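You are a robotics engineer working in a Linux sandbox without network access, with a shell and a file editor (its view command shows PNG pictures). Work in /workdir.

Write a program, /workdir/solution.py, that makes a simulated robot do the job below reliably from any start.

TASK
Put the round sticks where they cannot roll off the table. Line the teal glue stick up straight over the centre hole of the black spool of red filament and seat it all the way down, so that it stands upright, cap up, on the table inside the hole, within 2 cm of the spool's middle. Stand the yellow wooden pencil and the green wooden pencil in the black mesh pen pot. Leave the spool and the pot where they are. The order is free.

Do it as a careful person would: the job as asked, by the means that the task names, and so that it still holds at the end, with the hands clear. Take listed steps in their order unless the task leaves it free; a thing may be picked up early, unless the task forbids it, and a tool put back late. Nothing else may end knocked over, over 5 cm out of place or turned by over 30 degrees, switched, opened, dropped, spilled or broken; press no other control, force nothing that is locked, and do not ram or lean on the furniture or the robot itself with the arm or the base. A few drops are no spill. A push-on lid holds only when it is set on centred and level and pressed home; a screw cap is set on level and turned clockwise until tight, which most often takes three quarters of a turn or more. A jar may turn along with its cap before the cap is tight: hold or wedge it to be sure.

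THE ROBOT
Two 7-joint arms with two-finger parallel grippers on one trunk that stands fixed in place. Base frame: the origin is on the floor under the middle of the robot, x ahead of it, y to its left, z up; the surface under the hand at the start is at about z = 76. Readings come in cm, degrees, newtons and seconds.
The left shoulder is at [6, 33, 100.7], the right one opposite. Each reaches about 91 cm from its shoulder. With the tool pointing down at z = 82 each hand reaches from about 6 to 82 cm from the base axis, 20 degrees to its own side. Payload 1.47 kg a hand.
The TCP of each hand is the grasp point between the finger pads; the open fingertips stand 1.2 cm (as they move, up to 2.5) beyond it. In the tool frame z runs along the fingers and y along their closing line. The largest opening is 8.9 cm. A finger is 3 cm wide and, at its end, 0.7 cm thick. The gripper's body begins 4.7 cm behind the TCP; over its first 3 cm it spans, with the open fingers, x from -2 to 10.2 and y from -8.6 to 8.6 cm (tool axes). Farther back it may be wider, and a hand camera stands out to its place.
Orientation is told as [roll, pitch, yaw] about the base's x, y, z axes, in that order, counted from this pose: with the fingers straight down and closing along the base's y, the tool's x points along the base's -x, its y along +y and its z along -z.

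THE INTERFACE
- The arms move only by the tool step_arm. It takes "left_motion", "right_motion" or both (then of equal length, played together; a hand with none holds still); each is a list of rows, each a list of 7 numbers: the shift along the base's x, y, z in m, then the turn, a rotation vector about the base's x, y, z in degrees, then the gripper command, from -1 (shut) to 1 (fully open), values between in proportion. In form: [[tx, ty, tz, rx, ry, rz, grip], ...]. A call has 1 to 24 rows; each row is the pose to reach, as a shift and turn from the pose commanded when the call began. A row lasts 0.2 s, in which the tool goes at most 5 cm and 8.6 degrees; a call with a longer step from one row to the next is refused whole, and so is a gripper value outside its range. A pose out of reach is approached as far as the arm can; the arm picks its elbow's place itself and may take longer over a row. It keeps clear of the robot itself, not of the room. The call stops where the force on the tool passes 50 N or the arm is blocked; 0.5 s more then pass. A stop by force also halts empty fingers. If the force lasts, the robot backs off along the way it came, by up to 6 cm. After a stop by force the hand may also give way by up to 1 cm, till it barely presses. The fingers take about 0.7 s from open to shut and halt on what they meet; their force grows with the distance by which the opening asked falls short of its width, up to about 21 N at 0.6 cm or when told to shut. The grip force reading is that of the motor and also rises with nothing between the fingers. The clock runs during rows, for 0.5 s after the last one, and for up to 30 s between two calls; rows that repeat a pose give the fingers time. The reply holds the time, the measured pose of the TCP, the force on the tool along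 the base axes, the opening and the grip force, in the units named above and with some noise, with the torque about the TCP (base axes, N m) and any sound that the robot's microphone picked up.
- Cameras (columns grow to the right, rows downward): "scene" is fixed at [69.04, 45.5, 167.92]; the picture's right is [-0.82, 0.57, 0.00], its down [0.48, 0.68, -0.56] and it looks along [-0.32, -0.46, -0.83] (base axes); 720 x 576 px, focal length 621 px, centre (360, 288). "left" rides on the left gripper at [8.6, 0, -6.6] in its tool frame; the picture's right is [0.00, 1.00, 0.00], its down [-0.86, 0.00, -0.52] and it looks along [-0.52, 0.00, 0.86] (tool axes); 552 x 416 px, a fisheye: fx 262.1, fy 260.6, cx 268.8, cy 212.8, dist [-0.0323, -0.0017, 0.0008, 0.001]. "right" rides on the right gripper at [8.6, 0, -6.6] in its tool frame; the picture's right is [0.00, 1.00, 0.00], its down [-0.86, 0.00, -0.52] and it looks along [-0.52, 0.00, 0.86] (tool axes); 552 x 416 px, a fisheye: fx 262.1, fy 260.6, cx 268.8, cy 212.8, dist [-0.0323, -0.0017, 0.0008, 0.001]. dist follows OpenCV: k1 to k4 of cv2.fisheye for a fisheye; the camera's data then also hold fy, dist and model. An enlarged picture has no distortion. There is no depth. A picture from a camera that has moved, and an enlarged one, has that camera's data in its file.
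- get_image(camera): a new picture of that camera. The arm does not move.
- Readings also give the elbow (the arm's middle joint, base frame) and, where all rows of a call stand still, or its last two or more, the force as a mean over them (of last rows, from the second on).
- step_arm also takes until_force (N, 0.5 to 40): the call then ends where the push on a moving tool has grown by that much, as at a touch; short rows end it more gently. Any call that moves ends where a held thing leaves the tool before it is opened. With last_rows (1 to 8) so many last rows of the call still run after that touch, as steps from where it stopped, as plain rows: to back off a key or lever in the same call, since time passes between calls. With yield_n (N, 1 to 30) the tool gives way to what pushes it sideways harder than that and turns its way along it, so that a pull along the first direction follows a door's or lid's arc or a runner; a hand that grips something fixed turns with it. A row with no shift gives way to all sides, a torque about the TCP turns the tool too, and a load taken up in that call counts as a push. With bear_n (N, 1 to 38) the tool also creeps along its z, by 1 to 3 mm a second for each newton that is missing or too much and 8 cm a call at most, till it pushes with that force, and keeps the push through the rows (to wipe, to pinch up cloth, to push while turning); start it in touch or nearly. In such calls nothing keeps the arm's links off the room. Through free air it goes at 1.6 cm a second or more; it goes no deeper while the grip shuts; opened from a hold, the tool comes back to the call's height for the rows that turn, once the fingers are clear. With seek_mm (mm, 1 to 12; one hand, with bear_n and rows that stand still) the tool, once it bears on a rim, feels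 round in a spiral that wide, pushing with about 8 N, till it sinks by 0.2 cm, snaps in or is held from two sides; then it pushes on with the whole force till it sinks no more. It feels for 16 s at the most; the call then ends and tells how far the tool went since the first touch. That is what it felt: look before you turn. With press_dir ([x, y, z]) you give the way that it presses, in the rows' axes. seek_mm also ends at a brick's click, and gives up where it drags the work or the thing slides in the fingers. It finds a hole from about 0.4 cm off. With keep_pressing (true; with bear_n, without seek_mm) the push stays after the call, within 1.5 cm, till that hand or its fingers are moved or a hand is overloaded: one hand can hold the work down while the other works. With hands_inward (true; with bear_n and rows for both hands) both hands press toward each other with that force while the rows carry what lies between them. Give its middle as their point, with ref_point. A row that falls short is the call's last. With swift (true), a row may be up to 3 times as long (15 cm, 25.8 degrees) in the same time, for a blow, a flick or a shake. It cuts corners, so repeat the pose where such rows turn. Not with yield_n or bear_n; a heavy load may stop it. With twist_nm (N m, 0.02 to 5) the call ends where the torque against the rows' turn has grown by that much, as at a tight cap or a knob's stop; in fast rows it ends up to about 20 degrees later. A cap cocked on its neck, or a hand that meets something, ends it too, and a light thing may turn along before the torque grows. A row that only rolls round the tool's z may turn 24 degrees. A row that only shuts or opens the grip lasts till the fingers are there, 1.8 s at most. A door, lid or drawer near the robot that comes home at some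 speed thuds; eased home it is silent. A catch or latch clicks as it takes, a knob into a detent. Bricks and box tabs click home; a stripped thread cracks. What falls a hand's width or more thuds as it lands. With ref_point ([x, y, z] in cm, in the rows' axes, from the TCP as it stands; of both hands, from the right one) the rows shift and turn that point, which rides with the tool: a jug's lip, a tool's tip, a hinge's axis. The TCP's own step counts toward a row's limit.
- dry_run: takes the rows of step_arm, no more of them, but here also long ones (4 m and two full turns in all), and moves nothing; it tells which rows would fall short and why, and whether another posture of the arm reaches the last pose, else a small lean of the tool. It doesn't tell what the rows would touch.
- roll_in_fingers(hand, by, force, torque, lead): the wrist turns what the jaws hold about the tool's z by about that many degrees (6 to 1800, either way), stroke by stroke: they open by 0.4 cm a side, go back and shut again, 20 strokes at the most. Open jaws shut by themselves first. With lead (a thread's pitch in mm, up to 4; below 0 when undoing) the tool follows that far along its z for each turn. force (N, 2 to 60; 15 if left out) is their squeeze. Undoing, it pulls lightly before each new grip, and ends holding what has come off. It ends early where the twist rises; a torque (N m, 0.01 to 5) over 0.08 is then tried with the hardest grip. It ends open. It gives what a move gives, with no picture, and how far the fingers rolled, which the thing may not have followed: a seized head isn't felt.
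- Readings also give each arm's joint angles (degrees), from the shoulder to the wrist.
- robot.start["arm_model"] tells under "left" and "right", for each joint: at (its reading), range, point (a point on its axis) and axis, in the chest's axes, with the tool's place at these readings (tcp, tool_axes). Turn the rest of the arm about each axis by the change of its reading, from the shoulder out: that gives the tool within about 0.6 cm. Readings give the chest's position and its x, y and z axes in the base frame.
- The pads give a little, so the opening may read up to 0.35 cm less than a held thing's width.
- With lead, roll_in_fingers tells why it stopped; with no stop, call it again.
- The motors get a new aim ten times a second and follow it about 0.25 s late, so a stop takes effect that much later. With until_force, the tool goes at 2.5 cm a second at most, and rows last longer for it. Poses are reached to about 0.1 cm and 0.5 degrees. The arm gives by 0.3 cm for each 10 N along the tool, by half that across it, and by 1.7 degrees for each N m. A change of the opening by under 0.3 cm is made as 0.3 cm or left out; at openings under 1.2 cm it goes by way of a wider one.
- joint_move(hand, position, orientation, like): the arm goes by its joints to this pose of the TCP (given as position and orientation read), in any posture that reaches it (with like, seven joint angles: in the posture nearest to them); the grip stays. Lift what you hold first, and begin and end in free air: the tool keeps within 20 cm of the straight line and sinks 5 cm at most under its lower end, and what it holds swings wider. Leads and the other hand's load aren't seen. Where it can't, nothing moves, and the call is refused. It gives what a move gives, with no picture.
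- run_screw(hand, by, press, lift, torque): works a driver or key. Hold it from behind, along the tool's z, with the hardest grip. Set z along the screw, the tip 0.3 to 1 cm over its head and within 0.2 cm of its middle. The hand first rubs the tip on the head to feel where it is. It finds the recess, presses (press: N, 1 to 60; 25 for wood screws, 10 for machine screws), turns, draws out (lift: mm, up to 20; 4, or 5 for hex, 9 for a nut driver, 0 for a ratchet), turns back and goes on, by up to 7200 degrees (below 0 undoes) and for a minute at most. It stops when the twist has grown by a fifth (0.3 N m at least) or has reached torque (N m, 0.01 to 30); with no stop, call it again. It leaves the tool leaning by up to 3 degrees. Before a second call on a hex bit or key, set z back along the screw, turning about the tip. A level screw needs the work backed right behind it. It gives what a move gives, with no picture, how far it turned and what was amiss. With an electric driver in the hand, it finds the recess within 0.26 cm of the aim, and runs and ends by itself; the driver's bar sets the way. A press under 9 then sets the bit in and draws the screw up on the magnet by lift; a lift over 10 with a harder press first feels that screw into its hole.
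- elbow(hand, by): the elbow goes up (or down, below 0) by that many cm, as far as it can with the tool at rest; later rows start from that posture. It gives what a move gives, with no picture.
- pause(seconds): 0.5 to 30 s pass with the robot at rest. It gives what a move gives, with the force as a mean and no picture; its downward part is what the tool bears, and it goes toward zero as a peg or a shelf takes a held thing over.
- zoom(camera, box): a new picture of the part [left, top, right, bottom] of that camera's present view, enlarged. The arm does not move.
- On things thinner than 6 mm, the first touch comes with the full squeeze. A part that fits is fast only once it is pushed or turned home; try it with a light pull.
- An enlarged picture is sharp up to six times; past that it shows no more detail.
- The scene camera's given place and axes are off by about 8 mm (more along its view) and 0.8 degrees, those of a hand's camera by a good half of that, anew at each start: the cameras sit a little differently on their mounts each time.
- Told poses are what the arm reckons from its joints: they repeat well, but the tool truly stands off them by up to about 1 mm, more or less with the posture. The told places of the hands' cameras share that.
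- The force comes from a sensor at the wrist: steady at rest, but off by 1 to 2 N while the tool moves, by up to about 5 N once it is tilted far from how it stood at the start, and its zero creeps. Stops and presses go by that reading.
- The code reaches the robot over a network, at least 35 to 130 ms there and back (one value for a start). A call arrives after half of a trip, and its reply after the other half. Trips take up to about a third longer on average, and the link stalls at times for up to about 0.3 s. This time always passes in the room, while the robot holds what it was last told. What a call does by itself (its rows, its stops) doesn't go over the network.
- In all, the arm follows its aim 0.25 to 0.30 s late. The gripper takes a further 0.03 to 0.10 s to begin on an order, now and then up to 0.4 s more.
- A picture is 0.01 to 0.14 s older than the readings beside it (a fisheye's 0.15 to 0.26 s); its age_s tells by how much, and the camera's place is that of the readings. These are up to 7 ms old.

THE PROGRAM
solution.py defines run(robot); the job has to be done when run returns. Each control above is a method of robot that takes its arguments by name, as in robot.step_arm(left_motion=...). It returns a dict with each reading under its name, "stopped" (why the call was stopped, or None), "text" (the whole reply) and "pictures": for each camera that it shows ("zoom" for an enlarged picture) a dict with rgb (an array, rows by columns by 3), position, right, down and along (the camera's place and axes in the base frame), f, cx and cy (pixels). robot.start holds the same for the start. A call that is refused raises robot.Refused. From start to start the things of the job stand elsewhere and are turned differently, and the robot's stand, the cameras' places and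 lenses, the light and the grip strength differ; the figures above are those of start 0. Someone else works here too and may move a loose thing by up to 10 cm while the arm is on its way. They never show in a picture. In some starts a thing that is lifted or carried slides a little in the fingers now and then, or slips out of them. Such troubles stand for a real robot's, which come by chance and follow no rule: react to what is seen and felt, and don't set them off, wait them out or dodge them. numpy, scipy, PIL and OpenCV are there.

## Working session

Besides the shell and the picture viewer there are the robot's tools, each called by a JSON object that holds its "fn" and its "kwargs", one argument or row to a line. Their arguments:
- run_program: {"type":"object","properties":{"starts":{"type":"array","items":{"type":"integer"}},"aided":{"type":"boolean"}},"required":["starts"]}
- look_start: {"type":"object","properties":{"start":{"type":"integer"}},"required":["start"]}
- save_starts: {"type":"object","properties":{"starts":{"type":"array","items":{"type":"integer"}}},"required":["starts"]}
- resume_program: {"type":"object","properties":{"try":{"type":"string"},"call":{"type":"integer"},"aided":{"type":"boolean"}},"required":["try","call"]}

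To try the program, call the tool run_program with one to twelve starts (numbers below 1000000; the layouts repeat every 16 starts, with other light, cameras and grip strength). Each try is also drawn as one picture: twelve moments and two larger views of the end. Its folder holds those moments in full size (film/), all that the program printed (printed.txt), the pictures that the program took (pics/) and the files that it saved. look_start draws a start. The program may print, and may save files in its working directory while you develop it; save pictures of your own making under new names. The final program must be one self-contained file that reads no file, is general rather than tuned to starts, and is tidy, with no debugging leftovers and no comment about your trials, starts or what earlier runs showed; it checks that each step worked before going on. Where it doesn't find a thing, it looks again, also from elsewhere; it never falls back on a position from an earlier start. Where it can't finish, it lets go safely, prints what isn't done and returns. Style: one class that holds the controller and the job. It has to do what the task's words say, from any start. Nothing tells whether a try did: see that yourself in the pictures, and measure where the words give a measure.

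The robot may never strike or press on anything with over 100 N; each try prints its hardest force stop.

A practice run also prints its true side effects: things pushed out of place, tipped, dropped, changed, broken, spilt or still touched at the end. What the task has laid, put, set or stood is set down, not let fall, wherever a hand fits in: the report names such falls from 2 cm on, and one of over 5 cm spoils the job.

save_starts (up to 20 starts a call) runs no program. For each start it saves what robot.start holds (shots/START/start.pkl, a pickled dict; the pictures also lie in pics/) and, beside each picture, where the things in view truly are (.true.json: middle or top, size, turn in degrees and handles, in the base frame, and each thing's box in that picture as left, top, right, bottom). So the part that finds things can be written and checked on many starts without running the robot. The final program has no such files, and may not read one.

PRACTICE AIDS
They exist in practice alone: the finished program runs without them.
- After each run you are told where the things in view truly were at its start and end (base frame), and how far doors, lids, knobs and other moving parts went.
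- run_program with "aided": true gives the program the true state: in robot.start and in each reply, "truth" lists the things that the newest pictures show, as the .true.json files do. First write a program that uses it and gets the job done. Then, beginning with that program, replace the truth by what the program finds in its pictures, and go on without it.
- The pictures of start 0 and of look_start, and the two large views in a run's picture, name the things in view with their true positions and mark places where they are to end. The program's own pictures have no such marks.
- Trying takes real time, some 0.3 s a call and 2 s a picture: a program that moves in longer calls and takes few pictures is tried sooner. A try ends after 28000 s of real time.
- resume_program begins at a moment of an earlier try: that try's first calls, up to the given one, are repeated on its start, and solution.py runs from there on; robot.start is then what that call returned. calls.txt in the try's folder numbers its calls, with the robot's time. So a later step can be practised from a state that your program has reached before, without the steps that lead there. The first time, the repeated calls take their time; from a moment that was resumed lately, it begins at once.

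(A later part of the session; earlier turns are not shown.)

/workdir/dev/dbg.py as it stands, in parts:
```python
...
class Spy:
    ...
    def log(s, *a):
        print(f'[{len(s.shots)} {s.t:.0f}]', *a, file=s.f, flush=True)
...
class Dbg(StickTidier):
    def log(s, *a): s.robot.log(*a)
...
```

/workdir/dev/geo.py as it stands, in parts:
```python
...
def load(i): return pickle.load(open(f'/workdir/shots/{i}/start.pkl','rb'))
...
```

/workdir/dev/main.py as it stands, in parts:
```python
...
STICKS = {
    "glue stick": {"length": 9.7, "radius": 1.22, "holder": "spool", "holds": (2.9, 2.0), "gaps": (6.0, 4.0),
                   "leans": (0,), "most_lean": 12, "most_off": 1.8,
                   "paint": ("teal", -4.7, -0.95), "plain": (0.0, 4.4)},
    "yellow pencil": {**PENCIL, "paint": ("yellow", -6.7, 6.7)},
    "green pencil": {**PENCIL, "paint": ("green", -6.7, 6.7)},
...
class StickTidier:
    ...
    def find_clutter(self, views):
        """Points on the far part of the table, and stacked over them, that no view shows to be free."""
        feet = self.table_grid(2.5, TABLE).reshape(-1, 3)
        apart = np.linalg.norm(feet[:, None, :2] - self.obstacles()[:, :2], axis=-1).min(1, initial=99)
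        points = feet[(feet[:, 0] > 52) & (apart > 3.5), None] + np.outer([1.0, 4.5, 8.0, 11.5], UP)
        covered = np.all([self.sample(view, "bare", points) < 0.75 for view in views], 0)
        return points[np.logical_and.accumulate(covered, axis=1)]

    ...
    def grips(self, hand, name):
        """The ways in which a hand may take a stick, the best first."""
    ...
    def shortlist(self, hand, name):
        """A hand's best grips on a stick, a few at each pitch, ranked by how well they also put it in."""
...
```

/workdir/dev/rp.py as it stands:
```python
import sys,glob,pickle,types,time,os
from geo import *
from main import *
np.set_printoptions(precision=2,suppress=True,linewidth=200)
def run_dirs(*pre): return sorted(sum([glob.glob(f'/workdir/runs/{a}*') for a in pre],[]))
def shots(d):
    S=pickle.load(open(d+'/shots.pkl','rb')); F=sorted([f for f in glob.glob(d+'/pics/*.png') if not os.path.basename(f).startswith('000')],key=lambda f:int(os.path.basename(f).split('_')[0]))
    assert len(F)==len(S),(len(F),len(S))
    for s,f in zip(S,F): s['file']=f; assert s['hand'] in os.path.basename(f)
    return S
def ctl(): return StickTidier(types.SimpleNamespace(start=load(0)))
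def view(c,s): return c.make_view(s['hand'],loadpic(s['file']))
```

View /tmp/m.png

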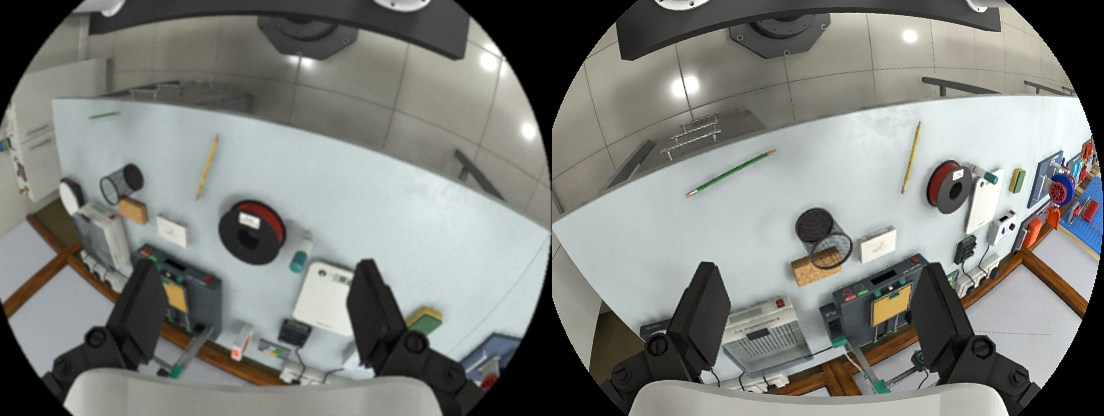

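```bash
cd /workdir/dev; cat > v_tmp.py <<'EOF'
from rp import *
d=run_dirs('021_start27')[0]
S=[s for s in shots(d) if s['mount'].any()]; c=ctl(); a,b=S[:2]
for s in (a,b): c.mount_error[s['hand']]=s['mount']
c.places=dict(S[2]['places']); c.clutter=c.find_clutter([view(c,s) for s in (a,b)])
for g in c.grips('left','glue stick')[:14]: print(g['pose'],g['hold'],g['gap'],round(g['cost'],1))
print()
for g in c.shortlist('left','glue stick'): print(g['pose'],g['hold'],g['gap'],round(g['cost'],1))
print(c.clutter[np.linalg.norm(c.clutter[:,:2]-[58,28],axis=1)<12])
import pprint; pprint.pprint(load(0)['arm_model'])
EOF
python3 v_tmp.py; grep -c . ../runs/021_start27/calls.txt; sed -n 1,45p ../runs/021_start27/calls.txt | cut -c1-150
```

```text
[57.74 28.72 83.9   0.    0.   85.27] 2.9 6.0 0.7
[ 57.74  28.72  83.9    0.     0.   115.27] 2.9 6.0 0.8
[57.74 28.72 84.8   0.    0.   55.27] 2.0 6.0 0.9
[57.74 28.72 84.8   0.    0.   85.27] 2.0 6.0 1.0
[ 57.74  28.72  84.8    0.     0.   115.27] 2.0 6.0 1.0
[57.74 28.72 84.8   0.    0.   25.27] 2.0 6.0 1.0
[ 57.74  28.72  83.9    0.     0.   265.27] 2.9 6.0 1.0
[ 57.74  28.72  84.8    0.     0.   145.27] 2.0 6.0 1.1
[ 57.74  28.72  83.9    0.     0.   295.27] 2.9 6.0 1.1
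[ 57.74  28.72  84.8    0.     0.   175.27] 2.0 6.0 1.1
[ 57.74  28.72  84.8    0.     0.   205.27] 2.0 6.0 1.2
[ 57.74  28.72  84.8    0.     0.   235.27] 2.0 6.0 1.2
[ 57.74  28.72  84.8    0.     0.   265.27] 2.0 6.0 1.3
[ 57.74  28.72  83.9    0.     0.   145.27] 2.9 6.0 1.3

[57.74 28.72 84.8   0.    0.   55.27] 2.0 6.0 1.8
[57.74 28.72 83.9   0.    0.   85.27] 2.9 6.0 2.8
[ 57.74  28.72  83.9    0.     0.   115.27] 2.9 6.0 2.9
[ 57.53  28.41  84.73   0.   -20.    55.27] 2.0 6.0 4.7
[ 57.44  28.93  83.83   0.    20.   145.27] 2.9 6.0 5.2
[ 57.58  29.06  83.83   0.    20.   115.27] 2.9 6.0 5.4
[57.78 29.09 83.83  0.   20.   85.27] 2.9 6.0 5.7
[ 57.71  28.34  83.83   0.   -20.    85.27] 2.9 6.0 5.9
[ 57.44  28.93  83.83   0.   -20.   325.27] 2.9 6.0 6.1
[ 57.11  29.16  83.58   0.    45.   145.27] 2.9 6.0 8.7
[ 57.41  29.42  83.58   0.    45.   115.27] 2.9 6.0 9.2
[ 57.3   28.08  83.58   0.    45.   235.27] 2.9 6.0 9.5
[[63.  28.5 77. ]
 [63.  28.5 80.5]
 [63.  31.  77. ]
 [63.  31.  80.5]
 [63.  33.5 77. ]
 [63.  33.5 80.5]
 [63.  36.  77. ]
 [63.  36.  80.5]
 [63.  38.5 77. ]
 [63.  38.5 80.5]
 [65.5 26.  77. ]
 [65.5 28.5 77. ]
 [65.5 31.  77. ]
 [65.5 31.  80.5]
 [65.5 33.5 77. ]
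 [65.5 33.5 80.5]
 [65.5 36.  77. ]
 [65.5 36.  80.5]
 [68.  28.5 77. ]
 [68.  31.  77. ]
 [68.  31.  80.5]
 [68.  31.  84. ]
 [68.  33.5 77. ]
 [68.  33.5 80.5]]
{'left': {'at': [62.48, -21.44, -22.54, 102.51, -8.11, 97.38, -139.69],
          'axis': [[0.0, 0.0, -1.0],
                   [0.8868, 0.4621, 0.0],
                   [0.1689, -0.3242, -0.9308],
                   [0.6542, 0.7432, -0.1401],
                   [-0.7563, 0.6416, -0.1281],
                   [0.647, 0.7625, -0.0002],
                   [0.0004, 0.0, 1.0]],
          'point': [[6.0, 33.0, 0.0],
                    [6.0, 33.0, 0.0],
                    [1.05, 42.5, 27.27],
                    [4.92, 39.43, 29.04],
                    [30.78, 18.92, 41.04],
                    [30.78, 18.92, 41.04],
                    [36.57, 14.01, 31.34]],
          'range': [[-175.0, 175.0],
                    [-116.0, 118.0],
                    [-175.0, 175.0],
                    [-3.0, 181.0],
                    [-175.0, 175.0],
                    [-95.0, 178.0],
                    [-175.0, 175.0]],
          'slides': [False, False, False, False, False, False, False],
          'tcp': [36.57, 14.01, 16.36],
          'tool_axes': [[-1.0, 0.0001, 0.0004],
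                        [0.0001, 1.0, 0.0],
                        [-0.0004, 0.0, -1.0]]},
 'right': {'at': [70.09, -27.51, -27.57, 104.42, -12.51, 100.13, -136.94],
           'axis': [[0.0, 0.0, 1.0],
                    [-0.9403, 0.3405, 0.0],
                    [-0.1573, -0.4344, 0.8869],
                    [-0.6937, 0.6878, 0.2138],
                    [0.7199, 0.6715, 0.1757],
                    [-0.6822, 0.7312, 0.0005],
                    [-0.0005, 0.0003, -1.0]],
           'point': [[6.0, -33.0, 0.0],
                     [6.0, -33.0, 0.0],
                     [1.39, -45.73, 25.99],
                     [5.08, -42.67, 28.14],
                     [29.91, -21.81, 41.6],
                     [29.91, -21.81, 41.6],
                     [35.47, -16.63, 31.9]],
           'range': [[-175.0, 175.0],
                     [-116.0, 118.0],
                     [-175.0, 175.0],
                     [-3.0, 181.0],
                     [-175.0, 175.0],
                     [-95.0, 178.0],
                     [-175.0, 175.0]],
           'slides': [False, False, False, False, False, False, False],
           'tcp': [35.46, -16.62, 16.92],
           'tool_axes': [[-1.0, 0.0008, 0.0005],
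                         [0.0008, 1.0, 0.0003],
                         [-0.0005, 0.0003, -1.0]]}}
356
1 0.8 s step_arm
2 4.1 s step_arm
3 4.9 s step_arm
4 7.2 s step_arm
5 9.5 s step_arm
6 10.6 s pause
7 10.7 s get_image
8 14.2 s step_arm
9 15.3 s pause
10 15.4 s get_image
11 18.5 s step_arm
12 19.6 s pause
13 19.8 s get_image
14 24.6 s step_arm
15 25.7 s pause
16 25.8 s get_image
17 29.3 s step_arm
18 30.4 s pause
19 30.5 s get_image
20 33.6 s step_arm
21 34.7 s pause
22 34.9 s get_image
23 38.8 s get_image
24 39.0 s get_image
25 41.1 s dry_run
26 41.3 s dry_run
27 41.4 s dry_run
28 41.5 s dry_run
29 41.6 s dry_run
30 41.7 s dry_run
31 41.9 s dry_run
32 42.0 s dry_run
33 42.1 s dry_run
34 42.2 s dry_run
35 42.3 s dry_run
36 42.4 s dry_run
37 45.7 s step_arm
38 45.8 s dry_run
39 45.9 s dry_run
40 50.8 s step_arm
41 52.5 s step_arm
42 53.3 s step_arm
43 54.2 s step_arm
44 58.9 s step_arm
45 61.2 s step_arm
```

{"fn": "save_starts", "kwargs": {
  "starts": [27,38,40,41,42,43,44,45,46,47,48,49,50,51,52,53,54,55,56,57]
}}

```text
shots/27: start.pkl, pics/000_scene.true.json, pics/000_right.true.json, pics/000_left.true.json
shots/38: start.pkl, pics/000_scene.true.json, pics/000_right.true.json, pics/000_left.true.json
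shots/40: start.pkl, pics/000_scene.true.json, pics/000_right.true.json, pics/000_left.true.json
shots/41: start.pkl, pics/000_scene.true.json, pics/000_right.true.json, pics/000_left.true.json
shots/42: start.pkl, pics/000_scene.true.json, pics/000_right.true.json, pics/000_left.true.json
shots/43: start.pkl, pics/000_scene.true.json, pics/000_right.true.json, pics/000_left.true.json
shots/44: start.pkl, pics/000_scene.true.json, pics/000_right.true.json, pics/000_left.true.json
shots/45: start.pkl, pics/000_scene.true.json, pics/000_right.true.json, pics/000_left.true.json
shots/46: start.pkl, pics/000_scene.true.json, pics/000_right.true.json, pics/000_left.true.json
shots/47: start.pkl, pics/000_scene.true.json, pics/000_right.true.json, pics/000_left.true.json
shots/48: start.pkl, pics/000_scene.true.json, pics/000_right.true.json, pics/000_left.true.json
shots/49: start.pkl, pics/000_scene.true.json, pics/000_right.true.json, pics/000_left.true.json
shots/50: start.pkl, pics/000_scene.true.json, pics/000_right.true.json, pics/000_left.true.json
shots/51: start.pkl, pics/000_scene.true.json, pics/000_right.true.json, pics/000_left.true.json
shots/52: start.pkl, pics/000_scene.true.json, pics/000_right.true.json, pics/000_left.true.json
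shots/53: start.pkl, pics/000_scene.true.json, pics/000_right.true.json, pics/000_left.true.json
shots/54: start.pkl, pics/000_scene.true.json, pics/000_right.true.json, pics/000_left.true.json
shots/55: start.pkl, pics/000_scene.true.json, pics/000_right.true.json, pics/000_left.true.json
shots/56: start.pkl, pics/000_scene.true.json, pics/000_right.true.json, pics/000_left.true.json
shots/57: start.pkl, pics/000_scene.true.json, pics/000_right.true.json, pics/000_left.true.json
```

```bash
cd /workdir; python3 - <<'EOF'
import pickle,glob,numpy as np
for k in sorted(int(d.split('/')[-1]) for d in glob.glob('shots/*') if d.split('/')[-1].isdigit()):
    s=pickle.load(open(f'shots/{k}/start.pkl','rb'))
    r=lambda a:' '.join(f'{x:4.0f}' for x in a)
    print(f'{k:3d} L',r(s['left_position']),r(s['left_orientation']),'|',r(s['left_joint angles']),' R',r(s['right_position']),'|',r(s['right_joint angles']))
EOF
grep -h joint_move runs/021*/log.txt | cut -d' ' -f4- | awk '{print}' | sort | uniq -c | sort -k2 | head -50
```

```text
  0 L   37   14  117    0    0    0 |   62  -21  -22  102   -8   97 -140  R   35  -17  118 |   70  -28  -28  104  -12  100 -137
  1 L   40   23  108    0    0   -0 |   68  -33  -38  121  -20   86 -144  R   38   -9  116 |   43  -12   -5   99   -1   93 -142
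  2 L   40   32  114    0    0    0 |   82  -48  -45  109  -33  106 -142  R   39   -5  111 |   37   -8    4  102    0   87 -140
  3 L   38   27  110    0   -0    0 |   73  -43  -39  120  -26   95 -140  R   38   -8  112 |   44  -14   -6  106   -2   87 -141
  4 L   36   15  111   -0   -0    0 |   46  -24  -12  116   -5   88 -144  R   37  -12  110 |   56  -20  -18  114   -6   86 -140
  5 L   32    4  117    0    0    0 |   37  -14    9   97    2   97 -134  R   32  -23  116 |   64  -40  -24  116  -16  102 -138
  6 L   37   12  113    0    0   -0 |   52  -19  -14  109   -5   90 -142  R   40  -23  109 |   78  -37  -43  118  -24   91 -139
  7 L   33   21  114    0    0   -0 |   67  -39  -26  117  -16   98 -136  R   37  -12  114 |   56  -19  -17  106   -6   92 -141
  8 L   33   21  117    0    0    0 |   63  -35  -23  111  -13  101 -139  R   38  -11  114 |   56  -18  -17  106   -5   91 -140
  9 L   35   17  115    0    0   -0 |   46  -26  -12  111   -5   94 -145  R   37  -13  108 |   57  -22  -19  119   -7   82 -140
 10 L   41   22  107    0   -0    0 |   84  -39  -47  120  -28   89 -136  R   38  -10  115 |   48  -15  -10  103   -2   92 -142
 11 L   37   14  115    0    0    0 |   63  -23  -23  107   -9   95 -139  R   36  -14  112 |   58  -24  -19  112   -8   90 -140
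 12 L   36   15  110    0   -0    0 |   56  -27  -20  120   -9   86 -141  R   35  -18  115 |   65  -30  -25  111  -12   97 -138
 13 L   36   29  110    0    0    0 |   66  -45  -35  122  -24   96 -144  R   38  -10  118 |   46  -13   -8   96   -2   97 -142
 14 L   34   18  114    0    0   -0 |   64  -33  -24  116  -13   95 -138  R   36  -16  111 |   57  -28  -20  118   -9   88 -141
 15 L   43   18  108    0    0    0 |   49  -17  -23  115   -7   81 -151  R   37  -13  114 |   56  -20  -18  108   -6   91 -141
 27 L   36   60  109   -0    0    0 |  -33  -15   -8  113   -2   82  140  R   44  -24  108 |   96  -43  -56  113  -34   94 -134
 38 L   38   10  116    0    0    0 |   49  -13  -11   98   -2   95 -141  R   40  -22  107 |   77  -36  -44  120  -24   87 -139
 40 L   35   18  110    0    0   -0 |   63  -33  -24  122  -13   89 -138  R   38  -11  107 |   56  -19  -18  118   -6   80 -140
 41 L   36   15  117    0    0    0 |   47  -21  -12  105   -4   96 -144  R   36  -15  113 |   61  -25  -22  112   -9   92 -139
 42 L   35   17  116    0    0    0 |   54  -26  -18  109   -8   96 -142  R   38  -11  111 |   53  -18  -14  111   -4   86 -141
 43 L   36   16  110   -0    0    0 |   46  -27  -12  120   -5   87 -145  R   37  -13  110 |   59  -23  -20  115   -8   86 -140
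 44 L   37   13  108    0    0    0 |   54  -23  -17  120   -7   82 -141  R   41  -21  109 |   80  -32  -45  116  -22   88 -140
 45 L   34   20  118    0   -0   -0 |   73  -36  -28  108  -17  103 -134  R   39   -6  111 |   35  -10    4  104    1   86 -141
 46 L   37   12  112    0    0   -0 |   48  -19  -11  111   -4   88 -143  R   37  -13  109 |   58  -22  -20  117   -8   84 -140
 47 L   41   21  107    0    0    0 |   84  -37  -48  119  -26   88 -136  R   36  -15  117 |   57  -23  -19  105   -7   97 -141
 48 L   38   11  108    0   -0   -0 |   52  -19  -15  116   -5   82 -141  R   40  -24  108 |   76  -39  -42  121  -25   90 -139
 49 L   33   21  113    0    0    0 |   63  -39  -24  120  -15   96 -138  R   37  -14  116 |   58  -21  -19  104   -7   96 -141
 50 L   38   32  107    0   -0    0 |   44  -38  -30  127  -18   87 -159  R   38   -8  116 |   38  -11   -1   96   -0   95 -142
 51 L   37   28  111    0    0    0 |   38  -34  -19  121  -10   91 -159  R   38  -11  112 |   54  -18  -15  109   -5   88 -141
 52 L   33   62  113    0    0   -0 |  -49  -14    2  104    0   90  132  R   36  -15  113 |   57  -24  -19  112   -8   91 -141
 53 L   38    8  111    0   -0   -0 |   43  -14   -5  108   -1   86 -142  R   31  -24  117 |   63  -43  -23  116  -16  105 -138
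 54 L   38   11  109    0    0    0 |   48  -18  -10  116   -3   82 -142  R   35  -17  111 |   68  -33  -28  120  -15   90 -136
 55 L   34   20  114    0    0    0 |   60  -34  -22  116  -12   96 -140  R   38  -11  115 |   54  -17  -16  104   -4   93 -141
 56 L   40   30  114   -0    0    0 |  -62  -40   42  111   26  100  157  R   38   -9  112 |   49  -15  -10  106   -3   88 -141
 57 L   35   18  114    0    0    0 |   64  -32  -24  114  -12   95 -138  R   38  -10  114 |   48  -16  -10  104   -3   91 -142
      1 [-25.4, -37.3, 8.1, 126.1, 26.5, 94.9, 170.3]
      1 [-25.5, -37.5, 8.2, 126.3, 26.5, 94.9, 170.3]
      1 [27.4, -43.1, -24.8, 127.9, 4.4, 86.4, -164.1]
      1 [28.2, -43.6, -25.4, 128.1, 4.1, 86.1, -164.0]
      1 [30.6, -44.2, -26.5, 128.0, 2.6, 86.1, -162.2]
      1 [39.3, -47.5, -31.0, 127.9, -2.3, 86.1, -156.7]
      1 [44.2, -50.0, -33.3, 128.0, -5.4, 86.2, -153.1]
      1 [45.4, -50.7, -33.9, 128.0, -6.0, 86.3, -152.3]
      1 [48.5, -52.4, -35.1, 128.0, -8.2, 86.7, -149.7]
      1 [51.4, -53.9, -36.1, 127.8, -10.2, 87.2, -147.7]
```

```bash
cd /workdir/runs; sed -n '/^\[46 182\]/,/^\[54 220/p' 021_start38/log.txt | cut -c1-200; sed -n '/^\[82 /,$p' 021_start38/log.txt | grep -v " dry \| obs " | cut -c1-160
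```

```text
[46 182]   obs spo= .62/.34 | pot= .46/.45 | glu UNSEEN | yel[68.3 -11.4 78. -0.2] r61 .86/.77 e[a0.65 l0.13 z-0.00 y0.1] MOVED27.8 | gre= .17/.46
[46 182]   dry right hand would fall short: row 7 (row 7: the arm is stretched; short by 5.3 cm and 0.0 degrees; another posture of the arm reaches the last pose)
[46 182]   dry right hand would fall short: row 7 (row 7: the arm is stretched; short by 3.4 cm and 0.0 degrees; another posture of the arm reaches the last pose)
[46 182]   dry right hand would fall short: row 7 (row 7: the arm is stretched; short by 5.3 cm and 0.0 degrees; another posture of the arm reaches the last pose)
[46 182]   dry right hand would fall short: row 7 (row 7: the arm is stretched; short by 3.4 cm and 0.0 degrees; another posture of the arm reaches the last pose)
[46 182]   dry right hand would fall short: row 7 (row 7: the arm is stretched; short by 5.3 cm and 0.0 degrees; another posture of the arm reaches the last pose)
[46 182]   dry right hand would fall short: row 7 (row 7: the arm is stretched; short by 3.4 cm and 0.0 degrees; another posture of the arm reaches the last pose)
[46 182]   dry right hand would fall short: row 7 (row 7: the arm is stretched; short by 5.3 cm and 0.0 degrees; another posture of the arm reaches the last pose)
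[46 182]   dry right hand would fall short: row 7 (row 7: the arm is stretched; short by 3.4 cm and 0.0 degrees; another posture of the arm reaches the last pose)
[46 182]   dry right hand would fall short: row 4, 5, 6 (row 4: the arm is stretched; short by 8.4 cm and 29.0 degrees; no clear posture reaches the last pose from here; it does with th
[46 182]   dry right hand would fall short: row 2, 3, 4 (row 2: joint 1 at its end (1 is at the shoulder); short by 17.3 cm and 22.0 degrees; no clear posture reaches the last pose from
[46 182]   dry right hand would fall short: row 6, 7, 8, 9 (row 6: the arm is stretched; short by 2.8 cm and 27.0 degrees; no clear posture reaches the last pose from here)
[46 187]   dry left hand would fall short: row 5, 6, 7 (row 5: the arm is stretched; short by 11.1 cm and 36.0 degrees; no clear posture reaches the last pose from here)
[46 187]   dry left hand would fall short: row 4, 5, 6, 7 (row 4: the arm is stretched; short by 3.6 cm and 11.0 degrees; no clear posture reaches the last pose from here)
[46 187]   dry left hand would fall short: row 2, 3, 4 (row 2: the arm is stretched; short by 21.4 cm and 17.0 degrees; no clear posture reaches the last pose from here)
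[46 190]   dry right hand would fall short: row 7 (row 7: the arm is stretched; short by 2.6 cm and 0.0 degrees; another posture of the arm reaches the last pose)
[46 190]   dry right hand would fall short: row 7 (row 7: the arm is stretched; short by 2.6 cm and 0.0 degrees; another posture of the arm reaches the last pose)
[46 190]   dry right hand would fall short: row 7 (row 7: the arm is stretched; short by 4.9 cm and 0.0 degrees; another posture of the arm reaches the last pose)
[46 190]   dry right hand would fall short: row 7 (row 7: the arm is stretched; short by 2.6 cm and 0.0 degrees; another posture of the arm reaches the last pose)
[46 190]   dry right hand would fall short: row 7 (row 7: the arm is stretched; short by 4.9 cm and 0.0 degrees; another posture of the arm reaches the last pose)
[46 190]   dry right hand would fall short: row 7 (row 7: the arm is stretched; short by 2.6 cm and 0.0 degrees; another posture of the arm reaches the last pose)
[46 190]   dry right hand would fall short: row 7 (row 7: the arm is stretched; short by 4.9 cm and 0.0 degrees; another posture of the arm reaches the last pose)
[46 190] GRIP yellow pencil right [  72.8  -10.1   80.1    0.     0.  -163.9] hold 3.8 gap 3.0 cost 7.0
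[48 201]   obs spo[64.7 8.5] r32 .68/.55 e[0.14 -0.15] | pot[61. -20.5] r33 .26/.37 e[0.06 -0.06] | glu UNSEEN | yel[68.3 -11.3 78. -0.2] r25 .83/.99 e[a0.61 l0.07 z-0.00 y0.1] | gre[69.9 -39.9 76.4 0
[50 206]   obs yel[68.4 -11.3 78. -0.2] r20 .83/.97 e[a0.56 l0.09 z-0.00 y0.0]
[52 209]   obs yel[68.3 -11.4 78. -0.2] r17 .62/.82 e[a0.63 l0.10 z-0.00 y-0.6]
[52 212]  touch z80.67 goal 80.14 F [0.6, 0.5, 0.7] J [31, 65, -29, 48, 28, 72, -6]
[52 213]  shut 0.76
[54 214]   obs spo[64.7 8.5] r29 .68/.53 e[0.13 -0.1 ] | pot= .27/.27 | glu UNSEEN | gre[69.8 -39.8 76.4 0. ] r38 .18/.77 e[a-0.25 l-0.12 z-0.02 y-0.2]
[54 214]  held [-4.7   2.78] slant 76.5 was [-4.72  2.69] 77.5 z88 e[a0.56 l-0.03 z-0.03 y-0.4] 
[54 214]   dry right hand would fall short: row 1 (row 1: the arm is stretched; short by 5.3 cm and 0.0 degrees; another posture of the arm reaches the last pose)
[54 214]   dry right hand would fall short: row 1 (row 1: the arm is stretched; short by 5.3 cm and 0.0 degrees; another posture of the arm reaches the last pose)
[54 214]   dry right hand would fall short: row 1 (row 1: the arm is stretched; short by 5.3 cm and 0.0 degrees; another posture of the arm reaches the last pose)
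[54 214]   dry right hand would fall short: row 1 (row 1: the arm is stretched; short by 3.4 cm and 0.0 degrees; another posture of the arm reaches the last pose)
[54 214]   dry right hand would fall short: row 1 (row 1: the arm is stretched; short by 5.3 cm and 0.0 degrees; another posture of the arm reaches the last pose)
[54 214]   dry right hand would fall short: row 1 (row 1: the arm is stretched; short by 3.4 cm and 0.0 degrees; another posture of the arm reaches the last pose)
[54 214]   dry right hand would fall short: row 1 (row 1: the arm is stretched; short by 5.3 cm and 0.0 degrees; another posture of the arm reaches the last pose)
[54 214]   dry right hand would fall short: row 1 (row 1: the arm is stretched; short by 3.4 cm and 0.0 degrees; another posture of the arm reaches the last pose)
[54 214]  seat None
[54 214] PUTBACK
[54 220]  touch z80.67 goal 76.00 F [0.0, 0.2, -0.5] J [31, 64, -28, 48, 26, 72, -6]
[82 347]  touch z78.48 goal 77.87 F [-0.3, 0.1, 0.5] J [138, -50, -131, 94, -43, 57, -123]
[82 348]  shut 0.76
[84 349]  held [-4.9  2.1] slant 90.0 was [-4.8  2.1] 90.0 z85 e[a-0.20 l0.04 z0.05 y0.4] 
[84 349]  seat (array([  61. ,  -20.3,   90. ,    0. ,   75. , -147.1]), 1.3)
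[86 359]  held [-4.9  2.1] slant 90.0 was [-4.9  2.1] 90.0 z102 e[-0.14  0.04  0.13] dz16.8/16.9 
[86 368]  touch z90.28 goal 88.25 F [-2.0, 0.0, -2.0] J [112, -90, -95, 145, 14, -44, -102]
[92 385] GRIP yellow pencil right [  72.5  -10.5   80.     0.     0.  -165.4] hold 3.8 gap 3.0 cost 10.0
[98 410]  touch z80.65 goal 80.01 F [0.3, 0.4, 0.8] J [28, 62, -20, 51, 19, 70, -3]
[98 412]  shut 0.76
[98 413] STOP stopped in row 3 (right hand): the held thing left the tool; the commanded pose is now the measured one
[98 416] SHORT right hand out of reach, approached as far as the arm can: row 3 (row 3: the arm is stretched; short by 2.5 cm and 0.0 degrees)
[98 425] TROUBLE yellow pencil stopped in row 3 (right hand): the held thing left the tool; the commanded pose is now the measured one
[100 425] GRIP yellow pencil right [  72.8  -10.7   80.1    0.     0.  -169. ] hold 3.8 gap 3.0 cost 9.8
[106 452]  touch z80.67 goal 80.10 F [-0.2, 0.0, 0.8] J [22, 62, -9, 48, 9, 71, 4]
[106 453]  shut 0.76
[108 454]  held [-4.67  2.71] slant 77.6 was [-4.67  2.71] 77.6 z88 e[a0.49 l-0.07 z0.01 y-0.5] 
[108 454]  seat None
[108 454] PUTBACK
[108 460]  touch z80.66 goal 76.00 F [0.8, 0.0, 0.3] J [22, 62, -9, 48, 9, 70, 4]
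[108 464] SHORT right hand out of reach, approached as far as the arm can: row 3 (row 3: the arm is stretched; short by 3.6 cm and 0.0 degrees)
[108 474] TROUBLE yellow pencil the hand has no room or reach at the pot
[110 474] GRIP yellow pencil right [  72.9  -11.2   80.1    0.     0.  -170.4] hold 3.8 gap 3.0 cost 10.2
[116 501]  touch z80.65 goal 80.09 F [0.7, 0.0, 0.8] J [20, 61, -4, 50, 4, 69, 8]
[116 502]  shut 0.76
[118 503]  held [-4.7   2.77] slant 76.8 was [-4.72  2.69] 77.8 z88 e[a0.57 l-0.03 z-0.03 y0.2] 
[118 503]  seat None
[118 503] PUTBACK
[118 509]  touch z80.64 goal 76.00 F [0.4, -0.1, 0.6] J [20, 61, -4, 49, 3, 70, 8]
[118 513] SHORT right hand out of reach, approached as far as the arm can: row 3 (row 3: the arm is stretched; short by 3.0 cm and 0.0 degrees)
[118 523] TROUBLE yellow pencil the hand has no room or reach at the pot
[120 523] GRIP yellow pencil right [  72.6  -10.3   80.     0.     0.  -166.2] hold 3.8 gap 3.0 cost 9.7
[126 548]  touch z80.65 goal 80.08 F [0.2, 0.2, 0.5] J [21, 62, -4, 49, 3, 69, 4]
[126 550]  shut 0.76
[128 551]  held [-4.73  2.68] slant 78.0 was [-4.73  2.68] 78.0 z88 e[a0.56 l-0.01 z0.12 y-0.1] 
[128 551]  seat None
[128 551] PUTBACK
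[128 557]  touch z80.66 goal 76.00 F [0.9, -0.2, 0.0] J [20, 62, -4, 48, 3, 70, 4]
[128 560] SHORT right hand out of reach, approached as far as the arm can: row 3 (row 3: the arm is stretched; short by 3.5 cm and 0.0 degrees)
[128 570] TROUBLE yellow pencil the hand has no room or reach at the pot
[130 576] END [False, False, np.True_] 113.223320342
```

```bash
cd /workdir/dev; python3 summ.py 021_start28 021_start29 021_start3[0-7] | grep -v "joint_move\| dry " | cut -c1-200
```

```text
== 021_start28
    [40 168] GRIP yellow pencil left [ 34.   15.8  78.5   0.    0.  281.5] hold 3.8 gap 3.0 cost 4.6
    [56 257] END [np.True_, np.True_, np.True_] 54.676646609
== 021_start29
    [40 137] GRIP green pencil right [ 47.7 -23.3  78.5   0.    0.  -50.2] hold 3.8 gap 3.0 cost 4.2
    [48 161]  seat (array([ 36.9,  -1.3,  89.9,   0. ,  75.1, -33.9]), 4.8)
    [56 198] END [np.True_, np.True_, np.True_] 50.271456921
== 021_start30
    [8 33] GRIP glue stick left [ 51.5  26.6  83.8   0.   20.  111.6] hold 2.9 gap 6.0 cost 7.7
    [16 60]  seat (array([ 73.6,  12.9,  84. ,   0. ,  19.6, 163.4]), 5.5)
    [38 145] SHORT left hand out of reach, approached as far as the arm can: row 8 (row 8: joint 3, 7 at its end (1 is at the shoulder); short by 1.1 cm and 3.0 degrees)
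    [46 173] gre[63.3 -42.5 76.4 0. ] r23 .12/.63 e[a-0.60 l0.03 z-0.02 y0.4] MOVED10.5
    [46 183] TROUBLE green pencil it has moved
    [56 225] STOP stopped in row 16 (right hand): the held thing left the tool; the commanded pose is now the measured one
    [56 240] TROUBLE green pencil stopped in row 16 (right hand): the held thing left the tool; the commanded pose is now the measured one
    [58 240] gre[60.9 -37.3 76.4 0. ] r55 .30/.51 e[a-0.67 l0.27 z-0.02 y0.2] MOVED29.3
    [74 317] END [np.True_, np.True_, np.True_] 63.18002002
== 021_start31
    [8 34] GRIP glue stick left [49.3 26.1 83.9  0.   0.  51. ] hold 2.9 gap 6.0 cost 3.7
    [34 120] STOP stopped in row 15 (right hand): the held thing left the tool; the commanded pose is now the measured one
    [34 131] TROUBLE green pencil stopped in row 15 (right hand): the held thing left the tool; the commanded pose is now the measured one
    [36 131] gre[41.2 -10.3 83.7 -0.8] r43 .01/.98 e[-1.18 -2.72 0.2 ] dz14.6/14.6 MOVED12.5 IN
    [36 138] GRIP yellow pencil left [ 47.5  19.3  78.5   0.    0.  177.5] hold 3.8 gap 3.0 cost 3.1
    [52 216] END [np.True_, np.True_, np.True_] 44.844184169
== 021_start32
    [30 104] gre[52.6 -49.5 76.4 0. ] r17 .20/.00 e[a0.65 l-0.07 z-0.02 y0.2] MOVED9.4
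    [30 119] TROUBLE green pencil it has moved
    [64 270] END [np.True_, np.True_, np.True_] 53.885228402
== 021_start33
    [8 34] GRIP glue stick left [36.  42.5 83.9  0.   0.  77.5] hold 2.9 gap 6.0 cost 3.3
    [24 77] glu[62.6 16.5 80.9 -1. ] r30 .48/.88 e[0.41 1.32 0.05] dz9.7/9.7 IN
    [42 140] GRIP green pencil right [  49.3  -47.9   78.5    0.     0.  -198.2] hold 3.8 gap 3.0 cost 3.2
    [58 218] END [np.True_, np.True_, np.True_] 45.505914484
== 021_start34
    [32 114] yel[43.6 -9.7 76.4 0. ] r20 .46/.83 e[a-0.28 l0.08 z-0.02 y0.6] MOVED11.6
    [32 127] TROUBLE yellow pencil it has moved
    [64 275] SHORT right hand out of reach, approached as far as the arm can: row 6 (row 6: joint 3, 7 at its end (1 is at the shoulder); short by 1.0 cm and 3.0 degrees)
    [66 289] END [np.True_, np.True_, np.True_] 53.652875907
== 021_start35
    [32 117] yel[40.9 17. 76.4 0. ] r33 .88/.19 e[a-1.41 l-0.02 z-0.02 y-0.1]
    [32 126] STOP stopped in row 10 (left hand): the held thing left the tool; the commanded pose is now the measured one
    [32 137] TROUBLE green pencil stopped in row 10 (left hand): the held thing left the tool; the commanded pose is now the measured one
    [34 140] gre[49.8 -31.5 76.4 -0. ] r49 .31/.89 e[a0.51 l0.07 z-0.02 y-0.1] MOVED30.0
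    [68 296] END [np.True_, np.True_, np.True_] 63.569224691
== 021_start36
    [10 47] pot[60.4 8.9] r67 .00/.55 e[-0.89 -0.23]
    [12 49] pot[60.4 8.9] r67 .00/.53 e[-0.89 -0.2 ]
    [18 62] pot[60.4 8.9] r67 .00/.53 e[-0.91 -0.24]
    [20 65] pot[60.4 8.9] r67 .00/.52 e[-0.91 -0.21]
    [24 78] pot[60.4 8.8] r67 .03/.53 e[-0.93 -0.28]
    [34 110]  held [-4.75  2.86] slant 81.2 was [-4.81  2.1 ] 90.2 z85 e[a-0.56 l-0.08 z0.09 y-0.2] SLID
    [40 144] SHORT right hand out of reach, approached as far as the arm can: row 8 (row 8: joint 3, 7 at its end (1 is at the shoulder); short by 1.1 cm and 3.0 degrees)
    [50 184] STOP stopped in row 10 (right hand): the held thing left the tool; the commanded pose is now the measured one
    [50 196] TROUBLE green pencil stopped in row 10 (right hand): the held thing left the tool; the commanded pose is now the measured one
    [52 199] gre[61.9 -35.7 76.4 -0. ] r55 .36/.81 e[a-0.35 l-0.34 z-0.02 y-0.4] MOVED16.4
    [52 206] GRIP green pencil right [  57.7  -38.    78.5    0.     0.  -331.4] hold 3.8 gap 3.0 cost 3.1
    [70 294] END [np.True_, np.True_, np.True_] 56.661700361
== 021_start37
    [8 33] GRIP glue stick left [44.6  2.2 84.8  0.   0.  -8.6] hold 2.0 gap 6.0 cost 2.4
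    [30 116] gre[45.1 -26.6 76.4 0. ] r25 .58/.63 e[a0.37 l0.10 z-0.02 y-0.1] MOVED8.9
    [30 135] TROUBLE green pencil it has moved
    [32 135] LOOK [ 45.09 -26.63  76.38]
    [34 144] GRIP green pencil right [  42.6  -31.1   78.8    0.   -20.  -299.1] hold 3.8 gap 3.0 cost 4.2
    [56 242] yel[36.8 5.8 76.4 0. ] r19 .85/.29 e[a-1.86 l-0.14 z-0.02 y-0.4]
    [58 244] yel[36.8 5.8 76.4 0. ] r20 .79/.29 e[a-1.93 l-0.11 z-0.02 y-0.1]
    [72 303] END [np.True_, np.True_, np.True_] 67.783597948
glu-far:n13 m0.16 x0.58; glu-near:n49 m0.16 x1.38; gre-unseen:5; pen-far:n105 m0.12 x0.60; pen-near:n100 m0.08 x0.24; penIN-far:n2 m1.66 x2.96; penIN-near:n36 m0.20 x0.54; pot-far:n59 m0.26 x0.97; pot
```

```bash
cd /workdir/dev; cat > t_slip.py <<'EOF'
from rp import *
import re
for d in run_dirs(*sys.argv[1:]):
    if not os.path.exists(d+'/shots.pkl'): continue
    L=open(d+'/log.txt').read()
    ms=re.findall(r'\[(\d+) \d+\] TROUBLE (\w+ \w+) (stopped in row \d+ .*held thing left|forced slip|it slipped)',L)
    if not ms: continue
    S=pickle.load(open(d+'/shots.pkl','rb'))
    for k,n,why in ms:
        k=int(k)
        if k>=len(S) or 'ranges' not in S[k]: continue
        p=S[k]['places'].get(n); q=None
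        for s in S[k:]:
            if s['ranges'].get(n,np.inf)<np.inf and n in s['places']: q=s['places'][n]; break
        L2=STICKS[n]['length']/2
        print(d[-11:],n[:3],why[:18],'at',p[:3].round(0),'foot h %.1f'%(p[2]-abs(p[5])*L2-76),'ax_z %.1f'%p[5],'->',None if q is None else (q[:3].round(0),'d %.1f'%np.linalg.norm((q-p)[:2])))
EOF
python3 t_slip.py 0
```

```text
009_start11 glu forced slip at [57. 23. 93.] foot h 12.2 ax_z -0.9 -> None
009_start11 gre forced slip at [ 59. -18.  96.] foot h 12.2 ax_z -0.9 -> (array([ 59., -19.,  84.]), 'd 1.0')
009_start11 yel forced slip at [ 55. -14. 100.] foot h 16.2 ax_z -0.9 -> (array([54., -4., 76.]), 'd 10.6')
009_start12 glu forced slip at [48. 47. 90.] foot h 9.1 ax_z -1.0 -> (array([48., 38., 77.]), 'd 8.7')
009_start12 gre forced slip at [ 50. -34.  95.] foot h 12.3 ax_z -0.8 -> (array([ 49., -30.,  83.]), 'd 4.0')
009_start12 yel forced slip at [ 53. -32. 101.] foot h 16.4 ax_z -1.0 -> (array([ 58., -40.,  76.]), 'd 9.2')
009_start13 glu forced slip at [44. 42. 90.] foot h 9.1 ax_z -1.0 -> (array([48., 52., 77.]), 'd 11.0')
009_start13 yel forced slip at [40.  3. 95.] foot h 13.3 ax_z -0.7 -> (array([37., 13., 76.]), 'd 10.3')
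009_start13 gre forced slip at [ 43. -11.  92.] foot h 10.6 ax_z -0.7 -> (array([ 44., -12.,  76.]), 'd 1.5')
009_start14 yel forced slip at [53. -2. 95.] foot h 13.5 ax_z -0.6 -> (array([48.,  3., 76.]), 'd 7.2')
009_start14 gre forced slip at [ 57. -16.  97.] foot h 13.9 ax_z -0.9 -> (array([ 69., -19.,  76.]), 'd 12.0')
009_start15 glu forced slip at [60. 11. 93.] foot h 12.0 ax_z -1.0 -> (array([60., 11., 85.]), 'd 0.1')
009_start15 gre forced slip at [ 46. -23.  95.] foot h 15.3 ax_z -0.4 -> (array([ 51., -28.,  76.]), 'd 6.9')
009_start15 yel forced slip at [43. 12. 87.] foot h 8.6 ax_z -0.3 -> (array([43., 12., 76.]), 'd 0.9')
/018_start0 glu forced slip at [56.  8. 91.] foot h 10.2 ax_z -1.0 -> (array([57.,  9., 81.]), 'd 1.1')
/018_start0 yel stopped in row 12  at [51. 20. 91.] foot h 12.7 ax_z -0.3 -> (array([50., 23., 76.]), 'd 3.1')
/018_start1 glu stopped in row 8 ( at [48. 30. 89.] foot h 8.1 ax_z -1.0 -> (array([42., 36., 81.]), 'd 7.8')
/018_start1 glu forced slip at [62. 14. 91.] foot h 10.1 ax_z -1.0 -> (array([62., 16., 81.]), 'd 2.1')
018_start14 glu forced slip at [74. 12. 91.] foot h 10.4 ax_z -0.9 -> (array([73., 12., 81.]), 'd 1.3')
/018_start2 glu forced slip at [54. 36. 91.] foot h 10.3 ax_z -1.0 -> (array([54., 32., 82.]), 'd 3.3')
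/018_start5 glu forced slip at [56.  7. 91.] foot h 10.0 ax_z -1.0 -> (array([53.,  6., 81.]), 'd 2.6')
019_start10 glu stopped in row 10  at [50. 27. 96.] foot h 15.7 ax_z -0.9 -> (array([49., 26., 77.]), 'd 1.6')
019_start10 yel forced slip at [50.  6. 86.] foot h 9.9 ax_z -0.0 -> (array([46.,  4., 76.]), 'd 4.4')
019_start10 gre forced slip at [64. -3. 91.] foot h 15.4 ax_z -0.0 -> (array([60., -3., 76.]), 'd 4.0')
019_start12 gre forced slip at [ 46. -26.  91.] foot h 14.7 ax_z -0.1 -> (array([ 47., -23.,  76.]), 'd 2.9')
019_start12 yel forced slip at [50. 10. 86.] foot h 8.6 ax_z -0.2 -> (array([51., 10., 81.]), 'd 0.1')
/019_start2 gre forced slip at [44. 11. 92.] foot h 15.5 ax_z -0.0 -> (array([45., 10., 84.]), 'd 1.4')
/019_start3 gre forced slip at [ 43. -17.  91.] foot h 14.3 ax_z -0.1 -> (array([ 42., -17.,  76.]), 'd 1.2')
/019_start3 yel forced slip at [58. 15. 86.] foot h 9.3 ax_z -0.1 -> None
/019_start9 yel forced slip at [66.  9. 86.] foot h 8.7 ax_z -0.1 -> (array([71., 10., 76.]), 'd 4.9')
/019_start9 gre forced slip at [ 46. -10.  91.] foot h 14.1 ax_z -0.2 -> (array([44., -6., 76.]), 'd 4.6')
020_start18 gre forced slip at [43. 15. 91.] foot h 13.8 ax_z -0.2 -> (array([44., 16., 86.]), 'd 0.6')
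020_start19 gre forced slip at [ 44. -22.  91.] foot h 14.6 ax_z -0.1 -> (array([ 44., -27.,  76.]), 'd 5.0')
020_start19 yel forced slip at [60. 11. 86.] foot h 8.9 ax_z -0.1 -> (array([60., 11., 81.]), 'd 0.2')
020_start21 gre forced slip at [ 52. -27.  91.] foot h 15.2 ax_z -0.0 -> (array([ 52., -27.,  86.]), 'd 0.4')
020_start21 gre stopped in row 3 ( at [ 52. -27.  93.] foot h 17.3 ax_z -0.0 -> (array([ 51., -39.,  76.]), 'd 12.1')
020_start21 yel forced slip at [58.  4. 86.] foot h 8.9 ax_z -0.1 -> (array([58.,  4., 81.]), 'd 0.7')
020_start24 gre forced slip at [58. -6. 91.] foot h 14.2 ax_z -0.1 -> (array([58., -6., 86.]), 'd 0.2')
021_start30 gre stopped in row 16  at [ 59. -24.  94.] foot h 11.5 ax_z -0.7 -> (array([ 61., -37.,  76.]), 'd 14.0')
021_start31 gre stopped in row 15  at [42. -7. 90.] foot h 5.4 ax_z -1.0 -> (array([ 41., -10.,  84.]), 'd 3.6')
021_start35 gre stopped in row 10  at [ 49. -24.  97.] foot h 12.3 ax_z -1.0 -> (array([ 50., -32.,  76.]), 'd 7.2')
021_start36 gre stopped in row 10  at [ 62. -29.  88.] foot h 8.9 ax_z -0.4 -> (array([ 62., -36.,  76.]), 'd 6.8')
021_start38 glu stopped in row 4 ( at [50. 18. 90.] foot h 9.0 ax_z -1.0 -> None
021_start38 yel stopped in row 4 ( at [ 62. -17.  96.] foot h 12.1 ax_z -0.9 -> (array([ 68., -11.,  78.]), 'd 8.5')
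021_start38 gre stopped in row 3 ( at [ 70. -40.  83.] foot h 7.4 ax_z -0.0 -> (array([ 70., -40.,  76.]), 'd 0.3')
021_start38 yel stopped in row 3 ( at [ 68. -12.  85.] foot h 7.2 ax_z -0.2 -> (array([ 68., -12.,  78.]), 'd 0.3')
```

```bash
cd /workdir/dev; cat > t_mv.py <<'EOF'
from rp import *
import re
TN = {'spool': 'filament spool', 'pot': 'pen pot', 'glue stick': 'glue stick', 'yellow pencil': 'pencil', 'green pencil': 'pencil'}
n=0
for d in run_dirs(*sys.argv[1:]):
    if not os.path.exists(d+'/shots.pkl'): continue
    L=open(d+'/log.txt').read().split('\n'); n+=1; phase='start'
    for l in L:
        if 'GRIP' in l: phase='approach '+l.split('GRIP')[1][:5]
        if ' shut ' in l: phase='carry'+phase[8:]
        if 'TROUBLE' in l or 'TEST' in l: phase='after trouble'
        if ' touch ' in l and phase.startswith('carry'): phase='placed'
        if ' obs ' in l:
            for part in l.split(' obs ')[1].split(' | '):
                m=re.search(r'MOVED([\d.]+)',part)
                if m and ' IN' not in part and (phase!='after trouble' or part[:3] in('spo','pot')): print(d[-11:],l.split(']')[0]+']',phase,'|',part[:3],m.group(1))
print(n,'runs')
EOF
python3 t_mv.py 0
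```

```text
/007_start1 [38 118] placed | glu 10.5
/007_start1 [48 150] approach  gree | gre 8.9
/007_start2 [10 42] approach  glue | spo 3.7
/007_start2 [10 42] approach  glue | yel 1.6
/007_start2 [18 57] carry  glue | spo 2.7
/007_start2 [24 71] placed | spo 3.3
/007_start2 [24 71] placed | glu 3.6
/007_start2 [26 76] placed | spo 3.4
/007_start2 [32 91] approach  yell | yel 14.1
/007_start2 [48 146] placed | gre 2.6
/007_start2 [50 162] placed | gre 3.3
/007_start6 [34 97] carry  yell | pot 2.0
/007_start6 [40 115] placed | pot 1.8
008_start10 [46 160] approach  gree | gre 7.9
/008_start3 [34 103] carry  gree | glu 19.8
/008_start4 [18 63] carry  glue | yel 62.9
/008_start4 [20 66] carry  glue | yel 62.5
/008_start7 [34 100] carry  yell | glu 16.8
009_start13 [44 162] approach  yell | yel 8.4
009_start15 [42 134] approach  gree | gre 6.4
/018_start1 [38 134] approach  glue | glu 1.8
019_start10 [38 142] approach  yell | yel 6.5
/019_start2 [60 264] approach  gree | gre 19.0
/019_start2 [72 307] approach  gree | gre 3.4
/019_start2 [74 311] approach  gree | gre 17.7
/019_start2 [82 371] approach  gree | gre 18.9
020_start21 [64 268] approach  yell | yel 9.9
020_start24 [26 95] approach  gree | pot 7.1
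021_start30 [46 173] approach  gree | gre 10.5
021_start32 [30 104] approach  gree | gre 9.4
021_start34 [32 114] approach  yell | yel 11.6
021_start37 [30 116] approach  gree | gre 8.9
41 runs
```

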